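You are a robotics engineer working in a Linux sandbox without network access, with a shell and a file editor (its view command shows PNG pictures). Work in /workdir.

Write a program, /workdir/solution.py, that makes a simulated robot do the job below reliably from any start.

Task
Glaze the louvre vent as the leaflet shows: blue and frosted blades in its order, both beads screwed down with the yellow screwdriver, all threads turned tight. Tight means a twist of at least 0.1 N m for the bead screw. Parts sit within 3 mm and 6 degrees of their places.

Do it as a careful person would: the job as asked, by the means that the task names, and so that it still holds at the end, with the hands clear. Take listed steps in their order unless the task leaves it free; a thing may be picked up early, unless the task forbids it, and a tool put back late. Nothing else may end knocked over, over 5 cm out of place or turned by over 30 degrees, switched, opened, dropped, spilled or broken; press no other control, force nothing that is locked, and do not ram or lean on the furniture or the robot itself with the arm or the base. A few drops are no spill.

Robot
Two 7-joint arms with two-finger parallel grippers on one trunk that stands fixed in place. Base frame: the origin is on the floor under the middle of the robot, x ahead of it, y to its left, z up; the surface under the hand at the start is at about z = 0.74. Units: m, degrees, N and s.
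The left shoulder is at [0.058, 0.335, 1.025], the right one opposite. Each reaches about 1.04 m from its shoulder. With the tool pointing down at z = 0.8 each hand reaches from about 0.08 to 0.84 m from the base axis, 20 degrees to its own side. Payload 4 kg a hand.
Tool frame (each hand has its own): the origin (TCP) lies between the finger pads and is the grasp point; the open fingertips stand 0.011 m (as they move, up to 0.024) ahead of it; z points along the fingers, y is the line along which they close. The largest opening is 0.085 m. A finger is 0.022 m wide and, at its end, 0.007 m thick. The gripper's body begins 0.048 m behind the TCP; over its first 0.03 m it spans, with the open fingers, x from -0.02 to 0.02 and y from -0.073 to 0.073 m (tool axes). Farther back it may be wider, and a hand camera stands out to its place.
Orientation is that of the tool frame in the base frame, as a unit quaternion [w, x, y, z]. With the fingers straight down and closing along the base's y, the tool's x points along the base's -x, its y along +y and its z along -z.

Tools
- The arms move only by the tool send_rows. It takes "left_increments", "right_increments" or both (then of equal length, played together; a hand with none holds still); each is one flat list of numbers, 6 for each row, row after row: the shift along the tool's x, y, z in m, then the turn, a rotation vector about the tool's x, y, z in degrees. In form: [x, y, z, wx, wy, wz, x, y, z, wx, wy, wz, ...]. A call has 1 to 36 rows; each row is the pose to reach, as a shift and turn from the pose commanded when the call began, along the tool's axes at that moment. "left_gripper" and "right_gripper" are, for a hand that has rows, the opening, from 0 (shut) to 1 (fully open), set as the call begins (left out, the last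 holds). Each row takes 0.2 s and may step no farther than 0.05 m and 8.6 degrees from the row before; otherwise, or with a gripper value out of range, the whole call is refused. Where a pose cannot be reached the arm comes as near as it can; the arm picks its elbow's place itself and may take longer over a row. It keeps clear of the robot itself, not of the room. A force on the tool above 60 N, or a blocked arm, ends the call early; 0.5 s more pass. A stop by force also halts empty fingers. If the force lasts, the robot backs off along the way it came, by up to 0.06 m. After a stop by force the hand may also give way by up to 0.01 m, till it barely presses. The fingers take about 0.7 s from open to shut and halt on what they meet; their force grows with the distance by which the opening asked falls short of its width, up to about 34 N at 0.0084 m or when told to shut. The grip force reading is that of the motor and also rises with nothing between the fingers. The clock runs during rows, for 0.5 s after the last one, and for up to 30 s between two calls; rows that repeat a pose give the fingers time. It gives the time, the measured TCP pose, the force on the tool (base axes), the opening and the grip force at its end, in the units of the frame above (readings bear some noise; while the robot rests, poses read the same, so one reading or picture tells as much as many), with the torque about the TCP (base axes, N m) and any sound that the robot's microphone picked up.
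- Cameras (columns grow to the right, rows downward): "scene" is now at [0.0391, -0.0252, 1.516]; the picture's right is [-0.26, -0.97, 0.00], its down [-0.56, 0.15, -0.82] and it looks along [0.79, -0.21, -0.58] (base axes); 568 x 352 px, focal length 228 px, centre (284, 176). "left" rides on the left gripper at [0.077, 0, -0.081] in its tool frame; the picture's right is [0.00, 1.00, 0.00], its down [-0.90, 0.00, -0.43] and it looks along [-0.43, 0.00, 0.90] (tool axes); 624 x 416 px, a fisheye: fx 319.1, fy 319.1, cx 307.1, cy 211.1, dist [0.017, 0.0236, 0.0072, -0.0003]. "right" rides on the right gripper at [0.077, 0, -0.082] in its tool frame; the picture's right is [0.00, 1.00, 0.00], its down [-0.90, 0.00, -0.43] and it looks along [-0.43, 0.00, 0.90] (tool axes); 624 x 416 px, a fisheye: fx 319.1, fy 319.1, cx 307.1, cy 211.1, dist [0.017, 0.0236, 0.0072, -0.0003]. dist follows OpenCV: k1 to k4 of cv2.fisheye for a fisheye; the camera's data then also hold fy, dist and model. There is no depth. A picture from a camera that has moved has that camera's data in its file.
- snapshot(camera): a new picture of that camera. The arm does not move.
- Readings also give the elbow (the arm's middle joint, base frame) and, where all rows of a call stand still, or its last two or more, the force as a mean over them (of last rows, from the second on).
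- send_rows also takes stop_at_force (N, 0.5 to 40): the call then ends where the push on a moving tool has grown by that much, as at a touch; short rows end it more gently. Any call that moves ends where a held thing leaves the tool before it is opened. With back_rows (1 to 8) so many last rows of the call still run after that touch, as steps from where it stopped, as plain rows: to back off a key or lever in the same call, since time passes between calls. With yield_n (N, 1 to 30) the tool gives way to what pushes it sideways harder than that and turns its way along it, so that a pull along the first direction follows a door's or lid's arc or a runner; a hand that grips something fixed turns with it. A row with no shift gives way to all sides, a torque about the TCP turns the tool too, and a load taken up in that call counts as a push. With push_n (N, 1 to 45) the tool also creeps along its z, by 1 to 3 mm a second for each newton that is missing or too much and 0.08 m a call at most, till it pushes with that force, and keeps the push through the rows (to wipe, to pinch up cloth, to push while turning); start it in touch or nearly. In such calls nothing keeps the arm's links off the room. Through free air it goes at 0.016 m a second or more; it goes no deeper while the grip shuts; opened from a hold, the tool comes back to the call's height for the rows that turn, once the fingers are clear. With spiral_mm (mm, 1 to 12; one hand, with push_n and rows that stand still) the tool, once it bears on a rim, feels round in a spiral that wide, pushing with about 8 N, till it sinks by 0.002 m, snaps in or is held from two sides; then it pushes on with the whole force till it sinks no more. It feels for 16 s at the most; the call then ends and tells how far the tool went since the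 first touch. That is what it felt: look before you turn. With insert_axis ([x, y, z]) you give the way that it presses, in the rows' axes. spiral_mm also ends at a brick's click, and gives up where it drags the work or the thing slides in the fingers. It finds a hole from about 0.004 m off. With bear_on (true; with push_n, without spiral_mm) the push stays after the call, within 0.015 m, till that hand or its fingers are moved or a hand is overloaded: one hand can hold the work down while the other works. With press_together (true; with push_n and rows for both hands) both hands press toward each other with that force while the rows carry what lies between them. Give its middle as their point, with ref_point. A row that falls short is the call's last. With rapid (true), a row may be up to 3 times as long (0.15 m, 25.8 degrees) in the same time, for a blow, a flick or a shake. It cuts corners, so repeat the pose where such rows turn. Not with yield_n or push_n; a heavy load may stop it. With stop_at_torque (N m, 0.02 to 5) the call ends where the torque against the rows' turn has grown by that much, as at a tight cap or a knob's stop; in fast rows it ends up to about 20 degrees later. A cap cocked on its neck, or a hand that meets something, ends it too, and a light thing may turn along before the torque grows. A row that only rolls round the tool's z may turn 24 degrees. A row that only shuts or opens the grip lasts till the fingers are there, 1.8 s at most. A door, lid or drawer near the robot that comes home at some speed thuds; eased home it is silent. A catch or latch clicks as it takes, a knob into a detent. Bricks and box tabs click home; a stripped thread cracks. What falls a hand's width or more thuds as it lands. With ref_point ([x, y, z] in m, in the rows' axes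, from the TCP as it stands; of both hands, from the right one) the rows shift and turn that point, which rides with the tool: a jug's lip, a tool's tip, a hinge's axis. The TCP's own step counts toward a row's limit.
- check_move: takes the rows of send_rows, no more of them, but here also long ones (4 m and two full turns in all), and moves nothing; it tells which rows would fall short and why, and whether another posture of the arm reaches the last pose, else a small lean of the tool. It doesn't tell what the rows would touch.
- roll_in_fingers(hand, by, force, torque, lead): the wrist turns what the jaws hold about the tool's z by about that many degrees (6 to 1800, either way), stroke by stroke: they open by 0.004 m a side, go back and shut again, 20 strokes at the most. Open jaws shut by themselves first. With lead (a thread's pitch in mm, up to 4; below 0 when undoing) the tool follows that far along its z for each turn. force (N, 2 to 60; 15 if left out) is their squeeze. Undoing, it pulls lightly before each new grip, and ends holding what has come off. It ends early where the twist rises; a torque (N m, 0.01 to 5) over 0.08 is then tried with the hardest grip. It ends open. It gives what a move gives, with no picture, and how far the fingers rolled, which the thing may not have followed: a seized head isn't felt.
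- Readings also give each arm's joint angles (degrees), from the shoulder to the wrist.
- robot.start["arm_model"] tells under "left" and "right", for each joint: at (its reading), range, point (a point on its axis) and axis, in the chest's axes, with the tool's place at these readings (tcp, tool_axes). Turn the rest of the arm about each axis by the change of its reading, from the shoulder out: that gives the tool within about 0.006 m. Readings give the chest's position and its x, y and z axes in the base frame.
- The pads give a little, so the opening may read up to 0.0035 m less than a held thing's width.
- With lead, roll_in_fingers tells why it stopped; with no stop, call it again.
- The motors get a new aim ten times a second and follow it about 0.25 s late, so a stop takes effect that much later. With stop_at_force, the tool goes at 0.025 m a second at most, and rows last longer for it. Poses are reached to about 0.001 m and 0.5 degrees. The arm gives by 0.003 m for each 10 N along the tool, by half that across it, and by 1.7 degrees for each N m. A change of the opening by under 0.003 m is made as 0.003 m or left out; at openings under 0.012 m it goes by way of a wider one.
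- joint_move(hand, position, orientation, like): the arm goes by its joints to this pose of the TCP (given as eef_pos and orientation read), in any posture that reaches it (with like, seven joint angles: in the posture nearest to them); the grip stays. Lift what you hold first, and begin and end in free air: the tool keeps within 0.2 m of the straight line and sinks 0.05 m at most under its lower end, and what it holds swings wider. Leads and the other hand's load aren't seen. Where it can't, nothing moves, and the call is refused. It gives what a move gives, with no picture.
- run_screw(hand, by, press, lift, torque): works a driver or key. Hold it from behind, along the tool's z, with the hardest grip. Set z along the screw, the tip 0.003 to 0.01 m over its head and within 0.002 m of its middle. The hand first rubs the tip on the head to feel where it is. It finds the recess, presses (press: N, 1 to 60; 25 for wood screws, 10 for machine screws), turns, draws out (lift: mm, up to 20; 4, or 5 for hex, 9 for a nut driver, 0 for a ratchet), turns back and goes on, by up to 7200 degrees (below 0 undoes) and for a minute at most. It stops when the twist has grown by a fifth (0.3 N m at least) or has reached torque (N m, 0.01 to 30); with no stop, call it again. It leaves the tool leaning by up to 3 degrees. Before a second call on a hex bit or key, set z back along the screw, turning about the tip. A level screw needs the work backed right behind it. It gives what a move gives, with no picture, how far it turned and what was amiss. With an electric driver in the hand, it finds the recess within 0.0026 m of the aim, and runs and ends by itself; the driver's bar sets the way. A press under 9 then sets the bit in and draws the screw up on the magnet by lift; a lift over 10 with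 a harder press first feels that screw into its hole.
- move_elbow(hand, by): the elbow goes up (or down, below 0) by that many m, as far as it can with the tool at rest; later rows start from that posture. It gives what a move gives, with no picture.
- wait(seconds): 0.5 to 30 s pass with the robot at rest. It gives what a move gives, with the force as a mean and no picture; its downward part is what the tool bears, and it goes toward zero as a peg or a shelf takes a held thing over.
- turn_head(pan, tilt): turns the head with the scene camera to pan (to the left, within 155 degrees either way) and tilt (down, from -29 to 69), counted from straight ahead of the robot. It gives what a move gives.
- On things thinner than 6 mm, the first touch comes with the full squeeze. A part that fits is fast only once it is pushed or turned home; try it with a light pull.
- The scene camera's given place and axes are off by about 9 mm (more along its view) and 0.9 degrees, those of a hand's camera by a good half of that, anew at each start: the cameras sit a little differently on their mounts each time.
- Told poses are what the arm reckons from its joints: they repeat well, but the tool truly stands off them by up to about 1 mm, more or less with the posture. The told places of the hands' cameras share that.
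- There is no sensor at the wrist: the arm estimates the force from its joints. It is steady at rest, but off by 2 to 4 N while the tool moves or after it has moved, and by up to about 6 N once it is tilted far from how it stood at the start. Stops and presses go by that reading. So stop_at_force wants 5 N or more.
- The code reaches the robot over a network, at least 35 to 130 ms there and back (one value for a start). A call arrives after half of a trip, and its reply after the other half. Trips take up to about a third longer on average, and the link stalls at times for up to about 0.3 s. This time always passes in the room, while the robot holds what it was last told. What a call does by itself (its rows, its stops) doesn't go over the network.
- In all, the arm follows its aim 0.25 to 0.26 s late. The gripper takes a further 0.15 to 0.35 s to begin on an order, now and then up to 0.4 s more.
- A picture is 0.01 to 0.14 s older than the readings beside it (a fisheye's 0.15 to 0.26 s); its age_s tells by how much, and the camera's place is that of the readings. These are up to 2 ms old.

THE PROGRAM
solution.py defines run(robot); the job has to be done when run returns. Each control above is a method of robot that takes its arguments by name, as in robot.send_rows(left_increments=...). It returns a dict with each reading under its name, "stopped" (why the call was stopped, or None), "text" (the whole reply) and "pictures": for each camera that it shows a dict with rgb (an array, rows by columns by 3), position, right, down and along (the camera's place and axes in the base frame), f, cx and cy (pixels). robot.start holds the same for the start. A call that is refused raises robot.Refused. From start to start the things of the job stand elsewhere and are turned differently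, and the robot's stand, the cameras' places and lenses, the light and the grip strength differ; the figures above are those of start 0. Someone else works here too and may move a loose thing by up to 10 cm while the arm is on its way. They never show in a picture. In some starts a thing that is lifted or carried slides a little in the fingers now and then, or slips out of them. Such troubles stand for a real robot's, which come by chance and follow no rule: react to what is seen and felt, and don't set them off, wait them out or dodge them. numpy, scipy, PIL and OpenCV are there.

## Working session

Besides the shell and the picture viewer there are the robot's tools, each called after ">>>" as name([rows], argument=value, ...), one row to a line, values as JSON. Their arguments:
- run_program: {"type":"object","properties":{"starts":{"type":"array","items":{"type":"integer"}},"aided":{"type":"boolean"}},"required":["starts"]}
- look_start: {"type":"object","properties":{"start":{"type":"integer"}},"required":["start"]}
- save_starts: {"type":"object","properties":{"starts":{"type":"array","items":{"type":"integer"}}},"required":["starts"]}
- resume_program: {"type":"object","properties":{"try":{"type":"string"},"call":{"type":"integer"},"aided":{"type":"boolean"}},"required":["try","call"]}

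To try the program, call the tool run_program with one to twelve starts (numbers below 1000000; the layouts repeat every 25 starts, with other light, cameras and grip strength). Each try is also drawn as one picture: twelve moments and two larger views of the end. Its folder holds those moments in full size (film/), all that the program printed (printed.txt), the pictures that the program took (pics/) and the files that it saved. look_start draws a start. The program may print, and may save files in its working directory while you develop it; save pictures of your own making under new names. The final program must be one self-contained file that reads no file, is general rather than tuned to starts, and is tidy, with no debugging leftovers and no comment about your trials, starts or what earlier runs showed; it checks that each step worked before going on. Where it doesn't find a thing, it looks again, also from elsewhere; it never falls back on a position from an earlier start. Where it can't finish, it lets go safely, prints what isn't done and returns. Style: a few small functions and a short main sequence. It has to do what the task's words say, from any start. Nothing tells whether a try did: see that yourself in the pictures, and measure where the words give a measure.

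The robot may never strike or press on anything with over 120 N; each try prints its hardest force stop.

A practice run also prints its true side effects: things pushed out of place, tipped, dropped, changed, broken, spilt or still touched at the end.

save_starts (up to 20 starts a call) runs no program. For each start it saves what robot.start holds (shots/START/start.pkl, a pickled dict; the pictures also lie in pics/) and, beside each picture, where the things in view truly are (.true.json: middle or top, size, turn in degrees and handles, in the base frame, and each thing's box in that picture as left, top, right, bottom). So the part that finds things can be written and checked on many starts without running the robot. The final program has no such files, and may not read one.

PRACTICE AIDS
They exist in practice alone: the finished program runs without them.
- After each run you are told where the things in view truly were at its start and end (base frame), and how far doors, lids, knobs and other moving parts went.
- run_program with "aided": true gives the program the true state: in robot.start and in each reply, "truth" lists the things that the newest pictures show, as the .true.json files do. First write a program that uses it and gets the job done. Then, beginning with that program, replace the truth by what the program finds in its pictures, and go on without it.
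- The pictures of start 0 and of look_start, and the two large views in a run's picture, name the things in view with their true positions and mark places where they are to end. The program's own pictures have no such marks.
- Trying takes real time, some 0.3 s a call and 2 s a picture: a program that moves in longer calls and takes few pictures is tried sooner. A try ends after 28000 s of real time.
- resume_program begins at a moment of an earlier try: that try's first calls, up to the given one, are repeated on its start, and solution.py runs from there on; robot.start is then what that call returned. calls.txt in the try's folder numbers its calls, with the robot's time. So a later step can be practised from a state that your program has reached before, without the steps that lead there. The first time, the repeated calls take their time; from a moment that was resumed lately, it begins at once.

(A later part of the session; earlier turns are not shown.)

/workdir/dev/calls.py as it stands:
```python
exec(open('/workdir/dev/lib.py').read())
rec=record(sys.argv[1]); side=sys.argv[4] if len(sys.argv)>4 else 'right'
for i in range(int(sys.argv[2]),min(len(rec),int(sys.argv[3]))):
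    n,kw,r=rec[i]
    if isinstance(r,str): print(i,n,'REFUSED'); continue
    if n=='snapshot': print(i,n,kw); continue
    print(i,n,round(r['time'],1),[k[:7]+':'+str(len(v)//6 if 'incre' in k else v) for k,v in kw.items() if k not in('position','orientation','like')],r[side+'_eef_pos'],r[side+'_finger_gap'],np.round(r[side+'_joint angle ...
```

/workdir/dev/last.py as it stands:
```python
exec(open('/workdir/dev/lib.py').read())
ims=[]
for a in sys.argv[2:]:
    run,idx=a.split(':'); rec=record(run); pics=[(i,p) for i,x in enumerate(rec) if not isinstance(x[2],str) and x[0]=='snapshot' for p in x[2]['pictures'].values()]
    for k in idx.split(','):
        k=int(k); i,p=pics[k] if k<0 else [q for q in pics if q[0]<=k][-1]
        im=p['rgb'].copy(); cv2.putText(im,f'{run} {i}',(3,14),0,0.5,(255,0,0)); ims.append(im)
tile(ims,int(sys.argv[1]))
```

```bash
cd /workdir; awk '/upright/{f=1} f' runs/022_start13/notes.txt | awk '/TROUBLE/{exit} {print}' | grep "see \|head \|stroke" | cut -c1-150 | awk 'NR<12 || NR>50' | head -90; python dev/last.py 3 022_start13:385,400,482,501,527,560
```

```text
[518|311] see 46 0.7467 [-1.4  8.6] [0.8 3.4] [-169.    0.   23.   82.    0.   18.    0.    0.    0.] [ 0.3 -0.1 15.2]
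[519|313] see 46 0.5687 [-1.4  8.8] [2.6 0.2] [-167.7    1.9   20.6   81.9    0.1   17.7    0.     0.     0. ] [ 1.5 -3.  17. ]
[522|316] see 46 0.8608 [-1.4  7.8] [ 0.4 -0.2] [-165.9   -1.6   22.9   82.1   -0.    17.2    0.     0.     0. ] [0.6 0.6 5.8]
[523|318] see 46 0.579 [-1.4  9.2] [-0. -2.] [-166.    -1.5   22.6   82.1   -0.    17.3    0.     0.     0. ] [0.6 0.2 5.5]
[528|322] see -46 0.7105 [-1.4  8.4] [ 1.  -0.8] [-166.4   -1.5   22.6   82.    -0.    17.4    0.     0.     0. ] [-1.  -0.9  4.4]
[532|324] see 46 0.6212 [-1.2  8.4] [-0.6 -1. ] [-166.5   -1.1   22.1   82.2   -0.6   17.4   -0.1    0.1   -0.2] [-0.8 -0.4  3.5]
[539|328] stroke None [0.0881 0.165  0.1831]
[539|329] see -46 0.7072 [-1.2  8.6] [ 1. -1.] [-166.8   -0.9   22.1   82.2   -0.4   17.5   -0.1    0.1   -0.2] [0.5 0.3 4. ]
[543|331] see 46 0.6365 [-1.2  8.4] [ 0.4 -0.2] [-166.9   -0.8   21.1   82.1   -0.6   17.6   -0.2    0.1   -0.3] [ 0.  -0.2  3.9]
[550|336] stroke None [0.1246 0.1599 0.1831]
[550|337] see -54 0.7207 [-1.4  8.6] [-0.6  0. ] [-166.9   -1.1   21.1   82.2   -0.6   17.6   -0.2    0.1   -0.2] [-0.6 -0.   3.8]
[694|430] see 46 0.5936 [-1.6  5.6] [1.  1.2] [-160.9   -1.5   31.9   81.7   -0.4   16.5    0.    -0.     0. ] [ 0.3 -0.7  3.6]
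[702|434] stroke None [0.1267 0.1487 0.2155]
[702|435] see -46 0.7511 [-1.4  5.6] [-2.2  2.8] [-160.6   -2.3   31.4   81.7   -0.4   16.4    0.    -0.     0. ] [-1.5  1.1  3.8]
[706|437] see 46 0.5853 [-1.6  5.4] [0.2 1.4] [-159.7   -2.3   33.5   81.7   -0.4   16.3    0.1   -0.     0.1] [-0.1  1.3  3.6]
[714|441] stroke None [0.1528 0.1051 0.1917]
[714|442] see -46 0.8017 [-1.4  5.6] [-1.8  1.6] [-159.4   -2.5   33.1   81.6   -0.4   16.3    0.1   -0.     0.1] [-0.1  0.6  4.4]
[718|444] see 46 0.5209 [-1.4  5.6] [-5.  -1.4] [-158.8   -2.6   34.7   81.6   -0.4   16.2    0.1   -0.1    0.1] [0.2 1.1 4.9]
[721|446] stroke astray [0.1528 0.1051 0.1917]
[721|447] see 15 0.4163 [-1.6  5.6] [-5.   3.4] [-159.5    1.2   36.4   81.4   -0.4   16.4    0.1   -0.     0. ] [-1.2 -2.1  3.7]
[725|451] see 46 0.9567 [-1.4  6.2] [-3.4 -0.4] [-157.7    5.3   39.7   82.4    0.2   16.7    0.4    0.4   -0.7] [-0.2  0.9  4.1]
[727|453] see 46 0.537 [-1.6  6.4] [ 3.6 -0.6] [-155.9    5.    40.    81.8   -2.8   17.1   -0.3    0.1   -0.2] [0.3 4.5 5.4]
[732|456] stroke astray [0.1891 0.1051 0.1917]
[732|457] see -15 0.6914 [-1.6  5.6] [-1.8  1.6] [-155.2    2.7   42.6   83.2   -2.6   16.1   -0.2    0.6   -1.2] [-0.5 -0.6  4. ]
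[736|461] see 46 0.8382 [-1.6  6. ] [2.4 1. ] [-154.5    3.2   44.    83.2   -2.4   16.2   -0.2    0.6   -1.1] [-0.2  0.1  4.9]
[738|463] see 46 0.5737 [-2.6  6. ] [ 1.4 -0.2] [-154.2    1.6   43.7   83.3   -1.4   16.1   -0.     0.7   -1.3] [-1.9 -0.6  5.3]
[744|467] stroke None [0.197  0.1275 0.2039]
[744|468] see -46 0.7314 [-1.6  5.8] [-1.8  1.8] [-153.8    0.4   43.9   83.4   -1.7   16.1   -0.     0.7   -1.3] [0.2 0.5 3.3]
[748|470] see 46 0.5664 [-1.6  5.8] [0.6 1. ] [-153.2   -0.    44.9   83.    -1.8   16.1    0.     0.5   -0.9] [-0.4  0.6  3.5]
[754|474] stroke None [0.1274 0.0903 0.265 ]
[754|475] see -46 0.8022 [-0.8  7.8] [-2.6 -1. ] [-153.    -0.6   44.5   82.9   -1.8   16.1    0.     0.5   -0.9] [-3.1 -0.3 -0.9]
[758|477] see 46 0.5667 [-1.   5.2] [-0.6  1. ] [-152.7   -1.7   46.3   82.8   -1.9   16.3    0.     0.5   -0.9] [0.1 0.2 4.5]
[763|481] stroke tight [0.1274 0.0903 0.265 ]
[763|482] see 12 0.7258 [-1.4  5.4] [-0.4  1.4] [-152.6   -1.3   46.2   82.7   -1.9   16.3    0.1    0.5   -1. ] [-0.2  0.2  3.7]
[765|484] see 46 0.5452 [-1.4  5.4] [-1.6  0.8] [-152.2   -0.6   46.2   82.8   -1.9   16.2    0.2    0.5   -1. ] [-0.4 -0.1  3.5]
[772|488] stroke astray [0.1446 0.1542 0.265 ]
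[772|489] see -46 0.7613 [-1.4  5.6] [-4.8  2.4] [-152.5    0.5   45.2   82.3   -2.1   16.3    0.1    0.4   -0.7] [ 0.1 -0.4  4.2]
[777|493] see 46 0.9312 [-2.2  3.8] [-0.4  1.8] [-151.6   -1.2   48.2   81.5   -2.5   16.     0.1    0.1   -0.2] [-0.4 -0.4  4.2]
[779|495] see 46 0.5784 [-1.2  6. ] [0.4 0.2] [-151.3   -0.9   48.1   81.4   -2.6   15.8    0.1    0.1   -0.2] [ 0.  -0.4  4.7]
[786|500] stroke tight [0.1371 0.1542 0.265 ]
[786|501] see -19 0.7113 [-1.4  5.6] [-0.4  1.6] [-151.1   -1.1   48.1   81.5   -2.7   15.8    0.1    0.1   -0.3] [ 0.7 -0.6  4.6]
[788|503] see 46 0.5534 [-1.4  5.4] [1.4 0.4] [-150.7   -0.5   48.4   81.6   -2.6   15.7    0.1    0.1   -0.3] [ 0.7 -0.   3.4]
[795|507] stroke astray [0.0955 0.1917 0.265 ]
[795|508] see -46 0.8353 [0. 7.] [-1.  -0.4] [-150.4   -1.7   48.4   81.7   -2.5   15.7    0.1    0.2   -0.3] [-1.2  1.2 -0.5]
[800|512] see 46 0.9111 [-0.2  6. ] [0.6 1.2] [-150.3   -2.1   49.    81.6   -2.6   15.8    0.2    0.1   -0.3] [ 0.7 -0.2  4.6]
[802|514] see 46 0.6296 [-1.4  6. ] [0.  0.6] [-150.    -2.5   48.5   81.5   -2.6   15.7    0.2    0.1   -0.3] [ 0.3 -0.5  5. ]
[809|518] stroke tight [0.0955 0.1917 0.265 ]
[809|519] see 12 0.6583 [-1.   5.8] [-2.6  2.2] [-149.9   -2.5   48.4   81.5   -2.6   15.7    0.2    0.2   -0.3] [-2.1  1.   3.4]
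[811|521] see 46 0.6343 [-0.8  5.6] [-0.4 -1.2] [-149.2   -0.3   49.8   81.8   -2.3   15.7    0.4    0.3   -0.5] [-0.8  0.6  3.4]
[817|526] stroke tight [0.1185 0.1917 0.265 ]
[817|527] see -19 0.6557 [-0.8  6. ] [-2.  2.] [-149.5   -0.1   49.8   81.7   -2.4   15.8    0.4    0.2   -0.4] [-0.7 -0.4  4.1]
[820|529] see 46 0.5058 [-0.6  5.6] [-0.8  1.2] [-148.7    0.4   51.3   81.7   -2.4   15.7    0.5    0.2   -0.3] [-1.4 -0.8  3.8]
[829|535] stroke tight [0.1143 0.1592 0.265 ]
[829|536] see -50 0.5841 [-0.6  6.2] [3.  1.4] [-148.6    1.1   51.1   81.6   -2.4   15.7    0.4    0.2   -0.4] [1.4 0.7 5.1]
[832|538] see 46 0.5371 [-0.6  6.2] [-1.4  1.4] [-148.5    2.8   49.5   82.    -2.    15.7    0.2    0.3   -0.5] [0.3 0.7 4.6]
[838|542] stroke tight [0.1143 0.1592 0.265 ]
[838|543] see 12 0.5992 [-0.6  6.4] [ 0.2 -0.2] [-148.2    3.7   49.6   81.8   -2.1   15.7    0.3    0.3   -0.6] [ 1.1 -0.8  3.9]
[840|545] see 46 0.5574 [-0.4  5.8] [-1.   0.8] [-148.3    3.6   49.5   81.7   -2.1   15.7    0.3    0.3   -0.6] [-0.2 -1.1  3.1]
[843|547] stroke astray [0.1143 0.1592 0.265 ]
[843|548] see 15 0.5135 [-0.6  6.4] [-2.  1.] [-148.3    4.3   48.9   81.5   -2.2   15.7    0.2    0.3   -0.5] [-0.1  0.6  4. ]
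[847|552] see 46 0.8835 [-0.4  6.2] [-1.2 -0.8] [-147.9    5.7   50.    81.6   -2.2   15.6    0.3    0.3   -0.6] [-0.4 -0.   5.3]
[849|554] see 46 0.5148 [-0.6  6.6] [0. 0.] [-147.6    5.5   50.4   81.4   -2.8   15.7    0.2    0.2   -0.4] [-0.3  1.1  5.5]
[856|559] stroke tight [0.0969 0.1592 0.265 ]
[856|560] see -19 0.5155 [-0.6  6.4] [2.6 1. ] [-147.6    5.5   50.4   81.4   -2.8   15.7    0.2    0.2   -0.4] [ 0.1 -0.   2.6]
[858|562] see 46 0.4891 [-0.6  6.2] [ 0.8 -1.2] [-147.8    6.    48.2   81.6   -2.9   15.6    0.2    0.2   -0.4] [ 0.4 -0.3  3.7]
[865|566] stroke astray [0.1073 0.1758 0.265 ]
```

View /workdir/pics/b.png

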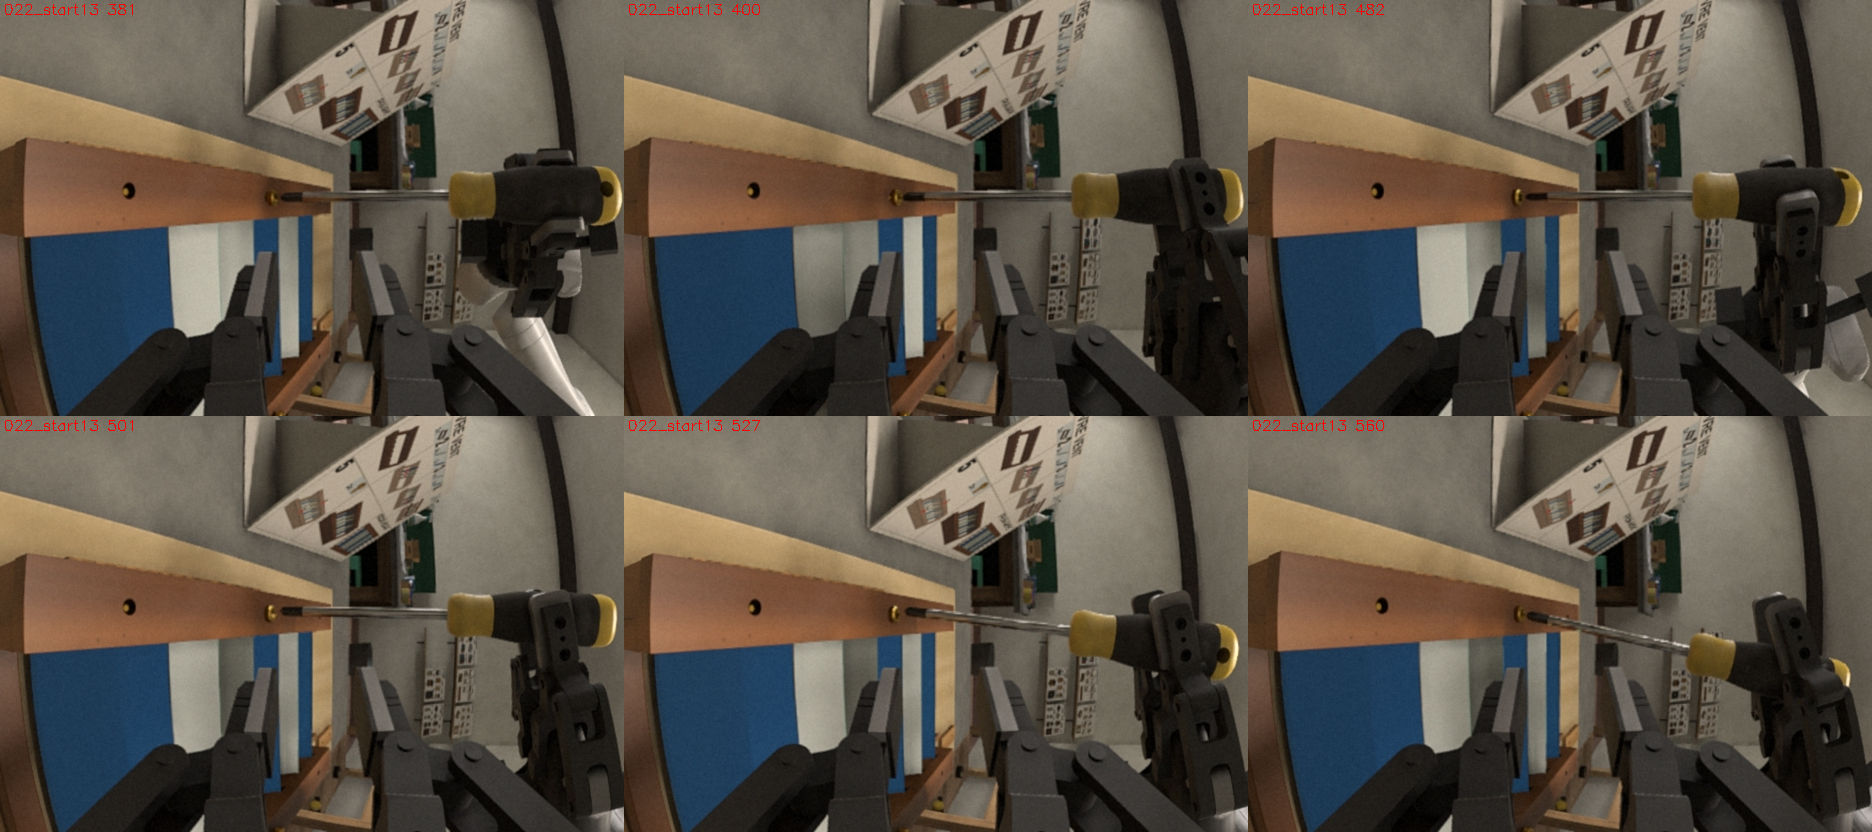

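```bash
cd /workdir; python - <<'E'
import re,glob
for f in sorted(glob.glob('runs/02[12]_*/notes.txt')):
    out=[];cur=None;last=None
    for l in open(f):
        m=re.search(r'see (-?\d+) \S+ \[ *(\S+) +(\S+) *\]',l)
        if m:
            h=float(m[3])
            if cur is None: cur=[]; out.append(cur)
            cur.append(h)
            if last=='tight': cur[-1]=f'T{h}'
            last=None
        if 'stroke' in l: last=l.split()[2]
        if ' tight [' in l and 'stroke' not in l or 'TROUBLE tight' in l: cur=None
    for c in out: print(f[5:16], c[:6], '...', len(c), c[-4:], [x for x in c if isinstance(x,str)][:3])
E
python dev/calls.py 022_start13 566 604; python dev/calls.py 022_start13 910 935; ls runs/022_start13
```

```text
021_start1/ [7.0, 7.8, 8.0, 7.4, 7.0, 7.0] ... 67 [7.6, 7.4, 7.4, 7.4] []
021_start1/ [7.4, 7.6, 7.2, 7.2, 7.0, 6.8] ... 117 [7.6, 7.6, 7.4, 7.4] []
021_start16 [5.8, 7.2, 5.6, 7.4, 6.4, 7.6] ... 67 [4.0, 3.8, 4.2, 4.0] []
021_start16 [3.2, 5.0, 3.0, 4.0, 3.8, 4.0] ... 64 [4.2, 4.4, 4.6, 4.4] []
021_start16 [5.4, 4.6, 4.6, 4.2, 4.4, 4.4] ... 14 [4.2, 4.0, 4.0, 3.8] []
022_start1/ [7.2, 7.0, 7.2, 7.4, 7.4, 7.0] ... 41 [4.2, 4.2, 4.2, 'T4.4'] ['T4.4']
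022_start1/ [6.8, 7.4, 6.8, 7.6, 7.4, 7.2] ... 18 [6.6, 7.0, 6.2, 6.4] []
022_start1/ [6.2, 6.8, 6.2, 6.6, 6.4, 6.4] ... 37 [4.4, 4.0, 4.0, 'T4.2'] ['T4.2']
022_start11 [7.2, 7.8, 8.0, 7.2, 6.2, 5.8] ... 43 [4.0, 3.8, 3.6, 'T3.8'] ['T3.8']
022_start11 [5.2, 7.4, 7.8, 7.0, 7.0, 7.0] ... 44 [4.2, 4.4, 4.4, 'T4.2'] ['T4.2']
022_start13 [8.6, 8.8, 7.8, 9.2, 8.4, 8.4] ... 73 [6.2, 6.6, 'T6.4', 6.2] ['T5.4', 'T5.6', 'T5.8']
022_start13 [6.6, 5.8, 6.8, 6.6, 6.2, 6.2] ... 83 [6.8, 5.4, 5.6, 6.6] ['T6.4', 'T6.2', 'T6.0']
022_start18 [7.8, 8.2, 7.4, 8.0, 7.0, 6.4] ... 42 [4.2, 5.6, 5.2, 'T4.6'] ['T4.6']
022_start18 [6.0, 7.2, 6.6, 7.8, 8.0, 7.6] ... 42 [4.8, 4.8, 4.6, 'T4.6'] ['T4.6']
022_start22 [6.8, 5.8, 7.6, 6.2, 6.2, 5.6] ... 46 [3.4, 3.2, 2.8, 'T3.0'] ['T3.0']
022_start22 [6.0, 7.2, 6.6, 7.8, 7.2, 7.0] ... 44 [4.0, 4.0, 3.8, 'T4.0'] ['T4.0']
022_start7/ [6.6, 6.4, 6.8, 5.6, 6.2, 6.0] ... 47 [3.0, 3.4, 3.6, 'T3.2'] ['T3.2']
022_start7/ [5.8, 6.6, 7.4, 7.0, 6.4, 6.4] ... 47 [3.4, 4.0, 3.6, 'T3.4'] ['T3.4']
022_start9/ [6.6, 8.2, 7.0, 6.6, 7.6, 7.2] ... 43 [4.0, 4.4, 4.8, 'T4.4'] ['T4.4']
022_start9/ [6.4, 6.6, 6.4, 7.4, 7.0, 6.8] ... 55 [4.6, 4.2, 4.2, 'T4.6'] ['T4.6']
566 send_rows 865.1 ['right_i:3'] [0.793, 0.0036, 0.987] 0.036 [ 72  85  90  63 -25  34 -66] [4.0, 0.6, -7.5]  
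567 send_rows 867.3 ['left_in:8'] [0.7906, 0.0012, 0.9972] 0.036 [ 73  83  89  66 -26  31 -64] [-7.7, -5.0, 5.2]  
568 joint_move 871.1 ['hand:left'] [0.7922, 0.0025, 0.9937] 0.036 [ 72  84  90  63 -25  35 -65] [1.5, -0.5, -1.2]  
569 send_rows 873.0 ['right_i:7'] [0.6943, -0.0923, 1.0761] 0.036 [ 85  69  89  94 -21  17 -52] [2.3, -0.4, 1.0]  
570 joint_move 881.1 ['hand:right'] [0.6426, -0.2993, 1.0698] 0.036 [-23  32 -48  72  30  69 -23] [2.6, -2.1, -0.2]  
571 joint_move 891.5 ['hand:right'] [0.6358, -0.3579, 1.0695] 0.036 [-34  40 -66  68  42  80 154] [2.6, -0.6, 0.4]  
572 send_rows 893.7 ['right_i:8'] [0.6865, -0.361, 0.7999] 0.036 [-28  60 -51  81  59  51 142] [0.3, -0.5, 2.1]  
573 send_rows 895.9 ['stop_at:6', 'right_i:7'] [0.686, -0.3614, 0.777] 0.036 [-28  61 -49  82  60  49 141] [1.4, -2.4, 2.6] stopped in row 7 (right hand): the force on the tool changed 
574 send_rows 897.1 ['right_g:0.6117647058823529', 'right_i:1'] [0.686, -0.3614, 0.7772] 0.0525 [-28  61 -49  82  60  49 141] [1.6, -1.9, 2.5]  
575 send_rows 899.8 ['right_i:11'] [0.6334, -0.3594, 1.0687] 0.0525 [-34  39 -64  68  40  79 155] [2.1, -2.0, 0.0]  
576 joint_move 910.0 ['hand:right'] [0.6421, -0.2998, 0.9788] 0.0525 [-26  38 -52  84  40  58 -32] [2.6, 1.4, 2.3]  
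577 send_rows 911.6 ['right_g:1.0', 'right_i:3'] [0.6102, -0.36, 0.9577] 0.0851 [-40  32 -53 103  47  36 -36] [1.6, -0.7, 3.0]  
578 snapshot {'camera': 'right'}
579 joint_move 922.4 ['hand:right'] [0.5609, -0.3593, 1.0692] 0.0851 [-34  40 -66  66  36  94 157] [2.1, -1.1, 0.9]  
580 send_rows 924.3 ['right_g:0.7058823529411764', 'right_i:7'] [0.6702, -0.3636, 0.8699] 0.0604 [-24  60 -55  61  46  79 158] [3.0, 0.6, -0.3]  
581 snapshot {'camera': 'right'}
582 send_rows 925.5 ['right_i:2'] [0.6738, -0.3671, 0.8166] 0.0604 [-25  65 -54  64  50  74 158] [0.7, -1.0, 2.3]  
583 send_rows 927.7 ['stop_at:8', 'right_i:8'] [0.6739, -0.3672, 0.7813] 0.0604 [-25  67 -53  65  51  70 157] [1.1, 0.3, 2.8]  
584 send_rows 929.5 ['right_g:0.0', 'right_i:1'] [0.6738, -0.3671, 0.7815] 0.0337 [-25  67 -53  65  51  70 157] [0.9, 0.1, 3.3]  
585 send_rows 930.9 ['right_i:4'] [0.6733, -0.3665, 0.8618] 0.0337 [-24  61 -55  61  47  78 160] [1.0, -0.9, 2.2]  
586 send_rows 934.2 ['right_i:20'] [0.6739, -0.3663, 0.861] 0.0208 [-18  55 -34  61  29  71  55] [1.9, -1.9, 1.3] stopped in row 15 (right hand): the held thing left the tool 
587 send_rows 935.6 ['left_in:4'] [0.674, -0.3663, 0.8611] 0.0 [-18  55 -34  61  29  71  55] [1.7, -1.5, 1.5]  
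588 joint_move 937.0 ['hand:left'] [0.6739, -0.3663, 0.8612] 0.0 [-18  55 -34  61  29  71  55] [1.4, -1.8, 1.7]  
589 send_rows 939.6 ['right_i:10'] [0.5599, -0.3605, 1.0691] 0.0 [-25  31 -39  67  19  88  57] [2.1, 0.3, -0.3]  
590 joint_move 944.8 ['hand:right'] [0.6415, -0.2995, 0.9788] 0.0 [-26  38 -52  84  41  58 -33] [1.4, -1.4, 1.1]  
591 send_rows 946.0 ['right_g:1.0', 'right_i:3'] [0.6107, -0.3609, 0.9574] 0.0851 [-40  31 -52 103  45  35 -34] [2.2, -0.6, 1.3]  
592 snapshot {'camera': 'right'}
593 joint_move 952.2 ['hand:right'] [0.5605, -0.3616, 1.0691] 0.0851 [-28  34 -48  66  24  90  70] [0.2, 1.9, 0.5]  
594 send_rows 954.1 ['right_g:0.7058823529411764', 'right_i:7'] [0.6737, -0.3689, 0.8708] 0.0601 [-20  56 -39  60  33  74  70] [1.2, -1.1, 0.4]  
595 snapshot {'camera': 'right'}
596 send_rows 955.2 ['right_i:2'] [0.6732, -0.3703, 0.8165] 0.0601 [-20  59 -37  64  34  67  68] [0.9, 1.6, 0.6]  
597 send_rows 957.4 ['stop_at:8', 'right_i:8'] [0.6732, -0.3705, 0.7811] 0.0601 [-20  62 -37  66  37  64  67] [1.0, 0.1, 1.2]  
598 send_rows 959.4 ['right_g:0.0', 'right_i:1'] [0.6732, -0.3703, 0.7814] 0.0333 [-20  62 -37  66  37  64  67] [1.1, -0.6, 1.5]  
599 send_rows 960.8 ['right_i:4'] [0.6729, -0.3706, 0.8612] 0.0333 [-20  56 -39  62  33  72  70] [2.3, -0.2, -1.7]  
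600 send_rows 963.3 ['right_i:10'] [0.6731, -0.371, 0.861] 0.0327 [-14  53 -24  62  21  69   7] [1.2, -0.5, -0.1]  
601 send_rows 965.1 ['right_i:11'] [0.6889, -0.3189, 0.9582] 0.004 [-22  30 -25 108  24   0  -5] [1.5, 0.8, 1.1] stopped in row 6 (right hand): the held thing left the tool; 
602 send_rows 966.5 ['left_in:4'] [0.6889, -0.3189, 0.9581] 0.0 [-22  30 -25 108  24   0  -5] [1.3, 1.0, 1.0]  
603 joint_move 967.9 ['hand:left'] [0.6889, -0.3189, 0.9582] 0.0 [-22  30 -25 108  24   0  -5] [1.1, 0.8, 1.1]  
910 send_rows 1359.0 ['right_i:8'] [0.7936, -0.0096, 0.9852] 0.0337 [ -1  62 -26  92  32 -58   4] [2.0, -1.7, 3.5]  
911 send_rows 1360.5 ['right_i:4'] [0.7907, -0.0047, 0.9844] 0.0337 [ 12  65 -36  92 -15 -76  36] [2.6, -1.9, 3.9]  
912 send_rows 1362.0 ['right_i:4'] [0.7909, 0.0034, 0.9833] 0.034 [ 30  75 -37  61 -44 -92  55] [0.6, -1.1, 3.0]  
913 send_rows 1363.3 ['right_i:3'] [0.7927, 0.0028, 0.9923] 0.034 [ 30  74 -37  60 -45 -92  56] [0.4, 0.7, 0.7]  
914 send_rows 1365.5 ['left_in:8'] [0.792, 0.0037, 0.9928] 0.034 [ 30  74 -37  61 -45 -92  56] [-3.7, -1.4, -1.1]  
915 joint_move 1369.6 ['hand:left'] [0.7928, 0.0029, 0.9923] 0.034 [ 30  74 -37  60 -45 -92  56] [0.0, -1.7, -0.3]  
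916 send_rows 1371.6 ['right_i:7'] [0.6965, -0.0953, 1.0692] 0.034 [  20   56  -42   95  -51 -103   46] [-0.2, -0.7, -0.8]  
917 joint_move REFUSED
918 send_rows 1374.2 ['right_i:10'] [0.6967, -0.0953, 1.0692] 0.034 [  21   56  -41   95  -51 -103  -26] [-0.3, -2.1, -1.3]  
919 send_rows 1378.5 ['right_i:14'] [0.6421, -0.2992, 1.0695] 0.034 [ -32   46  -82   72 -123  -83  142] [-0.1, -1.7, 0.2]  
920 joint_move REFUSED
921 send_rows 1379.5 ['right_i:2'] [0.6427, -0.2999, 1.0687] 0.034 [ -33   47  -84   72 -122  -83  153] [1.0, -0.6, 0.5]  
922 send_rows 1381.6 ['right_i:20'] [0.623, -0.3091, 1.0686] 0.034 [ -27   73 -129   74  -87 -118  175] [3.0, -0.6, 1.2]  
923 send_rows 1382.4 ['right_i:17'] [0.6221, -0.309, 1.0683] 0.034 [ -27   73 -129   74  -87 -118  176] [1.3, -0.7, 1.4]  
924 send_rows 1383.2 ['right_i:16'] [0.6211, -0.3082, 1.0682] 0.034 [ -27   73 -129   74  -88 -118  175] [2.3, -1.4, 1.2]  
925 send_rows 1384.7 ['left_in:5'] [0.621, -0.3082, 1.0681] 0.034 [ -27   73 -129   74  -88 -118  175] [2.6, -1.5, 1.6]  
926 joint_move 1386.2 ['hand:left'] [0.6211, -0.3082, 1.068] 0.034 [ -27   73 -129   74  -88 -118  175] [2.5, -1.9, 1.4]  
927 send_rows 1387.1 ['right_i:3'] [0.6189, -0.3077, 1.0821] 0.034 [ -27   71 -129   73  -88 -118  176] [0.8, -1.9, 1.1]  
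928 joint_move REFUSED
929 send_rows 1392.5 ['right_i:24'] [0.6189, -0.308, 1.0828] 0.034 [ -38   48  -90   72 -125  -86  -14] [1.2, -0.3, -1.5]  
930 send_rows 1396.9 ['right_i:19'] [0.6423, -0.2989, 1.0683] 0.034 [ -31   59 -103   72 -104  -98  134] [1.2, -0.6, 2.0]  
931 joint_move REFUSED
932 send_rows 1398.4 ['right_i:4'] [0.6423, -0.2998, 1.0687] 0.034 [ -30   60 -105   72 -102 -100  154] [1.1, -1.6, 0.6]  
933 send_rows 1400.3 ['right_i:19'] [0.6268, -0.3072, 1.0673] 0.034 [ -27   73 -128   74  -86 -118  175] [2.0, -0.4, 0.5]  
934 send_rows 1401.1 ['right_i:17'] [0.6254, -0.3071, 1.0681] 0.034 [ -27   73 -128   74  -87 -117  176] [2.2, -0.3, 0.8]  
calls.txt
film
film.png
notes.txt
pics
printed.txt
record.pkl
solution.py
```

```bash
cd /workdir; python dev/calls.py 022_start13 604 650 | grep -v snapshot | cut -c1-130; python dev/calls.py 022_start13 650 912 | grep -v snapshot | awk 'NR%12==0' | cut -c1-130; python dev/calls.py 022_start13 300 330 | grep -v snapshot | cut -c1-130
```

```text
604 send_rows 969.6 ['right_i:5'] [0.6888, -0.3186, 1.0703] 0.0 [-35  24 -43  97  19  20   0] [0.9, -0.6, 1.1]  
605 joint_move 972.4 ['hand:right'] [0.6423, -0.2997, 0.9787] 0.0 [-26  38 -52  84  40  58 -32] [1.1, -0.2, 0.8]  
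606 send_rows 973.6 ['right_g:1.0', 'right_i:3'] [0.6092, -0.3605, 0.9579] 0.0848 [-39  30 -51 103  45  35 -34] [2.1, -1.7, 2.2]  
608 joint_move 977.3 ['hand:right'] [0.5612, -0.3099, 1.069] 0.0848 [-23  34 -49  67  25  89   0] [2.0, -1.4, 1.6]  
609 send_rows 979.5 ['right_g:0.7058823529411764', 'right_i:8'] [0.7645, -0.3005, 0.8695] 0.0601 [ -3  72 -36  20  34  93  11] [2.
611 send_rows 980.6 ['right_i:2'] [0.7604, -0.3055, 0.8165] 0.0601 [ -6  72 -36  31  34  83   7] [4.1, -0.2, 2.1]  
612 send_rows 982.6 ['stop_at:8', 'right_i:7'] [0.7598, -0.3055, 0.7817] 0.0601 [ -6  74 -37  33  36  79   6] [-0.1, -1.1, 1.0]  
613 send_rows 983.9 ['right_g:0.0', 'right_i:1'] [0.7599, -0.3054, 0.7819] 0.0327 [ -6  74 -37  33  36  79   6] [0.6, -1.0, 0.6]  
614 send_rows 985.3 ['right_i:4'] [0.7597, -0.3053, 0.8612] 0.0327 [ -5  70 -37  26  34  89   9] [2.0, -0.9, -1.1]  
615 send_rows 986.2 ['right_i:2'] [0.7604, -0.3052, 0.8622] 0.0327 [ -5  70 -36  26  33  88   0] [2.1, -0.2, -0.2]  
616 send_rows 990.9 ['right_i:11'] [0.7024, -0.2685, 1.0477] 0.0327 [  1  38   0 128   9 -76  -2] [1.3, 0.3, 1.5]  
617 joint_move 993.8 ['hand:right'] [0.7028, -0.269, 1.0483] 0.0327 [-30  49 -44 126   7 -72  30] [0.3, 2.4, -1.3]  
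618 send_rows 996.6 ['right_i:7'] [0.7938, -0.0057, 1.0572] 0.0327 [ -3  55 -46  95  -7 -49  40] [0.0, 0.7, -1.0]  
619 move_elbow 998.3 ['hand:right', 'by:0.3'] [0.7938, -0.0057, 1.0573] 0.0327 [ 12  47 -19  96  -3 -47  15] [2.1, -0.4, -0.2]  
620 send_rows 1001.6 ['right_i:6'] [0.7987, -0.0088, 1.0241] 0.0327 [ -8  66 -26  59 101 -57 -57] [1.0, 0.7, 1.7]  
621 send_rows 1004.4 ['left_gr:0.3529411764705882', 'left_in:10'] [0.7988, -0.0082, 1.0244] 0.0327 [ -8  66 -26  59 101 -56 -57] [
623 send_rows 1005.8 ['left_gr:0.3529411764705882', 'left_in:4'] [0.7989, -0.0081, 1.0242] 0.0327 [ -8  66 -26  59 101 -57 -57] [0
625 send_rows 1006.7 ['right_i:1'] [0.7992, -0.0089, 1.0046] 0.0327 [ -7  66 -25  59 101 -56 -56] [1.4, -0.3, -0.1]  
626 send_rows 1008.1 ['left_gr:0.3529411764705882', 'left_in:4'] [0.799, -0.0094, 1.004] 0.0327 [ -7  66 -24  59 102 -56 -56] [1.6
628 send_rows 1009.7 ['left_gr:0.3529411764705882', 'left_in:4'] [0.799, -0.009, 1.004] 0.0327 [ -7  66 -24  59 102 -56 -56] [0.4,
630 send_rows 1011.8 ['right_i:4'] [0.7947, -0.006, 1.0047] 0.0327 [ -1  55 -26  92  32 -42   0] [2.0, -0.4, 1.6]  
631 send_rows 1013.5 ['right_i:4'] [0.7914, -0.0012, 1.005] 0.0327 [ 25  52 -13  93 -30 -56  28] [2.1, 0.5, 2.0]  
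632 send_rows 1014.9 ['right_i:4'] [0.7929, 0.0052, 1.0047] 0.0327 [ 38  65 -18  61 -69 -77  58] [0.0, 0.2, -1.2]  
634 send_rows 1019.0 ['right_i:13'] [0.7997, -0.0109, 1.0036] 0.0327 [ -5  66 -17  59  96 -60 -56] [-0.1, 1.2, 0.3]  
636 send_rows 1021.6 ['right_i:8'] [0.7947, -0.0083, 0.9988] 0.0327 [  0  55 -23  92  33 -46  -1] [3.4, 1.0, 5.0]  
637 send_rows 1023.3 ['right_i:4'] [0.7919, -0.0047, 0.9977] 0.0327 [ 25  53 -13  93 -29 -59  25] [1.5, 0.5, 4.4]  
638 send_rows 1024.7 ['right_i:4'] [0.7923, 0.0033, 0.9976] 0.0337 [ 37  65 -18  64 -67 -77  55] [1.3, -2.2, 6.3]  
639 send_rows 1025.5 ['right_i:1'] [0.7928, 0.0053, 0.9974] 0.0337 [ 40  70 -18  50 -72 -82  63] [0.2, 0.0, 3.9]  
640 send_rows 1026.6 ['right_i:3'] [0.7937, 0.0039, 0.9978] 0.034 [ 39  68 -18  55 -71 -80  61] [-1.6, -1.8, -1.7]  
641 send_rows 1027.8 ['right_i:3'] [0.7943, 0.0045, 1.0055] 0.034 [ 39  68 -18  55 -71 -80  60] [1.3, 0.1, -0.6]  
643 send_rows 1031.9 ['right_i:14'] [0.7999, -0.0106, 1.0052] 0.0337 [ -5  66 -18  59  96 -60 -56] [1.2, 0.6, -0.2]  
645 send_rows 1034.6 ['right_i:8'] [0.7931, -0.0077, 0.9972] 0.0333 [ -1  56 -24  91  37 -45  -3] [1.8, 0.1, 4.8]  
646 send_rows 1035.5 ['right_i:1'] [0.7928, -0.0069, 0.997] 0.0337 [  7  53 -17  95  20 -49   3] [1.7, 0.2, 4.9]  
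647 send_rows 1036.6 ['right_i:3'] [0.7943, -0.006, 0.9995] 0.0337 [  5  53 -18  94  25 -47   0] [1.6, 1.1, -0.6]  
648 send_rows 1037.8 ['right_i:3'] [0.7943, -0.0063, 1.0051] 0.0337 [  4  53 -19  94  26 -46  -1] [2.8, 1.4, -0.1]  
665 send_rows 1058.6 ['left_gr:0.3529411764705882', 'left_in:4'] [0.7992, -0.0106, 1.0039] 0.0297 [ -2  65 -12  60  90 -64 -55] [0
681 send_rows 1078.4 ['right_i:3'] [0.7933, 0.004, 0.9964] 0.0304 [ 41  68 -12  55 -74 -78  58] [2.2, 0.3, 1.0]  
698 send_rows 1098.0 ['right_i:3'] [0.7942, -0.0079, 1.0027] 0.034 [ 12  51  -7  94  25 -51 -10] [1.9, 0.6, 2.5]  
715 send_rows 1119.3 ['right_i:1'] [0.7905, -0.0023, 0.9951] 0.0343 [ 38  54   2  90 -43 -56  22] [1.8, -0.8, 5.5]  
732 send_rows 1141.1 ['right_i:4'] [0.7908, -0.005, 0.9942] 0.037 [ 29  53  -7  94 -28 -58  20] [0.5, -3.3, 3.3]  
748 send_rows 1161.1 ['right_i:4'] [0.7912, -0.0045, 0.9943] 0.0323 [ 29  54  -6  94 -27 -59  18] [2.1, -1.9, 4.3]  
764 send_rows 1182.2 ['left_gr:0.3529411764705882', 'left_in:4'] [0.7993, -0.0117, 1.0034] 0.0314 [  4  66   3  60  77 -73 -56] [-
780 send_rows 1202.1 ['right_i:6'] [0.7987, -0.0124, 0.9995] 0.034 [  1  66  -2  59  81 -71 -57] [0.3, 0.0, -1.1]  
796 send_rows 1225.4 ['left_gr:0.3529411764705882', 'left_in:4'] [0.7989, -0.0127, 0.9994] 0.0353 [ -1  66  -7  60  84 -68 -55] [0
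814 send_rows 1248.0 ['right_i:8'] [0.7938, -0.0121, 0.9903] 0.0347 [  3  58 -18  93  32 -56  -5] [1.8, -1.3, 3.9]  
830 send_rows 1268.0 ['right_i:1'] [0.7999, -0.0114, 0.9961] 0.0307 [  2  68   0  59  76 -74 -52] [1.1, -1.0, -0.3]  
847 send_rows 1287.7 ['right_i:4'] [0.7895, 0.0043, 0.9874] 0.0327 [ 32  71 -31  62 -52 -88  53] [0.3, -0.4, 3.5]  
864 send_rows 1308.9 ['left_gr:0.3529411764705882', 'left_in:4'] [0.7992, -0.0104, 0.9946] 0.032 [ -7  70 -23  59  94 -61 -54] [-0
882 send_rows 1329.2 ['right_i:8'] [0.7934, -0.0099, 0.9856] 0.0337 [ -4  62 -30  92  33 -53   4] [1.6, 0.0, 4.4]  
899 send_rows 1347.4 ['left_gr:0.3529411764705882', 'left_in:4'] [0.7995, -0.0107, 0.9918] 0.034 [ -3  70 -12  59  83 -69 -50] [1.
300 send_rows 493.9 ['right_i:2'] [0.6724, -0.3596, 0.8156] 0.0604 [-24  64 -53  64  49  73 155] [0.5, -0.7, 1.3]  
301 send_rows 495.9 ['stop_at:8', 'right_i:7'] [0.6726, -0.36, 0.7809] 0.0604 [-24  67 -52  66  51  70 154] [1.5, -1.0, 1.9]  
302 send_rows 497.8 ['right_g:0.0', 'right_i:1'] [0.6725, -0.3608, 0.781] 0.0337 [-24  67 -52  66  51  69 154] [-0.3, -0.9, 2.5]  
303 send_rows 499.1 ['right_i:4'] [0.6723, -0.3603, 0.8618] 0.0337 [-24  61 -56  61  48  78 157] [3.2, -0.6, 1.6]  
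304 send_rows 503.7 ['right_i:20'] [0.6726, -0.3599, 0.8614] 0.0337 [-13  53 -24  62  20  69  14] [0.1, 0.9, -0.3]  
305 send_rows 507.0 ['right_i:11'] [0.7014, -0.2707, 1.0493] 0.0337 [-17  42 -25 127   8 -74  14] [0.2, -0.1, -0.6]  
306 joint_move 508.6 ['hand:right'] [0.7028, -0.2703, 1.0494] 0.0337 [-30  49 -44 126   7 -72  30] [0.2, -2.1, -0.9]  
307 send_rows 510.6 ['right_i:7'] [0.7922, -0.0033, 1.0559] 0.0333 [ -3  55 -46  95  -7 -49  40] [1.3, -0.8, -2.3]  
308 move_elbow 512.4 ['hand:right', 'by:0.3'] [0.7921, -0.0021, 1.0565] 0.0333 [ 14  46 -16  96  -2 -47  13] [1.5, 0.2, -1.0]  
309 send_rows 515.0 ['right_i:6'] [0.7993, -0.0099, 1.0224] 0.0333 [ -6  65 -20  59  96 -60 -56] [2.5, 0.7, 1.1]  
310 send_rows 517.8 ['left_gr:0.3529411764705882', 'left_in:10'] [0.7995, -0.0103, 1.0231] 0.0333 [ -6  65 -20  59  96 -59 -56] [0
312 send_rows 519.4 ['left_gr:0.3529411764705882', 'left_in:4'] [0.7996, -0.01, 1.0229] 0.0333 [ -6  65 -20  59  97 -60 -56] [-0.2
314 send_rows 520.2 ['right_i:1'] [0.7993, -0.0101, 1.009] 0.0333 [ -6  67 -20  59  96 -60 -54] [1.5, 0.2, 0.9]  
315 send_rows 521.6 ['left_gr:0.3529411764705882', 'left_in:4'] [0.7993, -0.0103, 1.009] 0.0333 [ -6  66 -20  59  96 -60 -54] [2.6
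317 send_rows 523.1 ['left_gr:0.3529411764705882', 'left_in:4'] [0.7994, -0.0099, 1.0091] 0.0333 [ -6  66 -20  59  96 -60 -54] [1.
319 send_rows 525.2 ['right_i:4'] [0.7944, -0.0053, 1.009] 0.0333 [  0  55 -25  92  32 -46   1] [0.5, -1.1, -0.4]  
320 send_rows 526.9 ['right_i:4'] [0.7919, -0.0003, 1.0091] 0.0333 [ 25  53 -14  92 -30 -59  28] [2.7, -0.5, -0.4]  
321 send_rows 528.3 ['right_i:4'] [0.7925, 0.0054, 1.0084] 0.0333 [ 39  65 -16  61 -69 -77  57] [1.5, 0.7, -0.2]  
323 send_rows 532.3 ['right_i:13'] [0.7993, -0.0092, 1.0077] 0.0333 [  0  64  -6  60  85 -66 -54] [-0.3, 0.6, 0.0]  
325 send_rows 534.8 ['right_i:8'] [0.7943, -0.0081, 1.0037] 0.0337 [  6  54 -13  92  33 -52  -8] [3.5, -0.7, 6.3]  
326 send_rows 536.4 ['right_i:4'] [0.7918, -0.0027, 1.0035] 0.0333 [ 29  53  -7  93 -29 -59  21] [2.5, -1.0, 6.2]  
327 send_rows 537.8 ['right_i:4'] [0.7916, 0.0033, 1.0028] 0.0333 [ 40  65 -13  62 -70 -76  54] [2.2, -2.3, 4.3]  
328 send_rows 539.0 ['right_i:3'] [0.7931, 0.0046, 1.0085] 0.0333 [ 40  65 -13  61 -70 -76  56] [0.9, -0.5, -0.2]  
```

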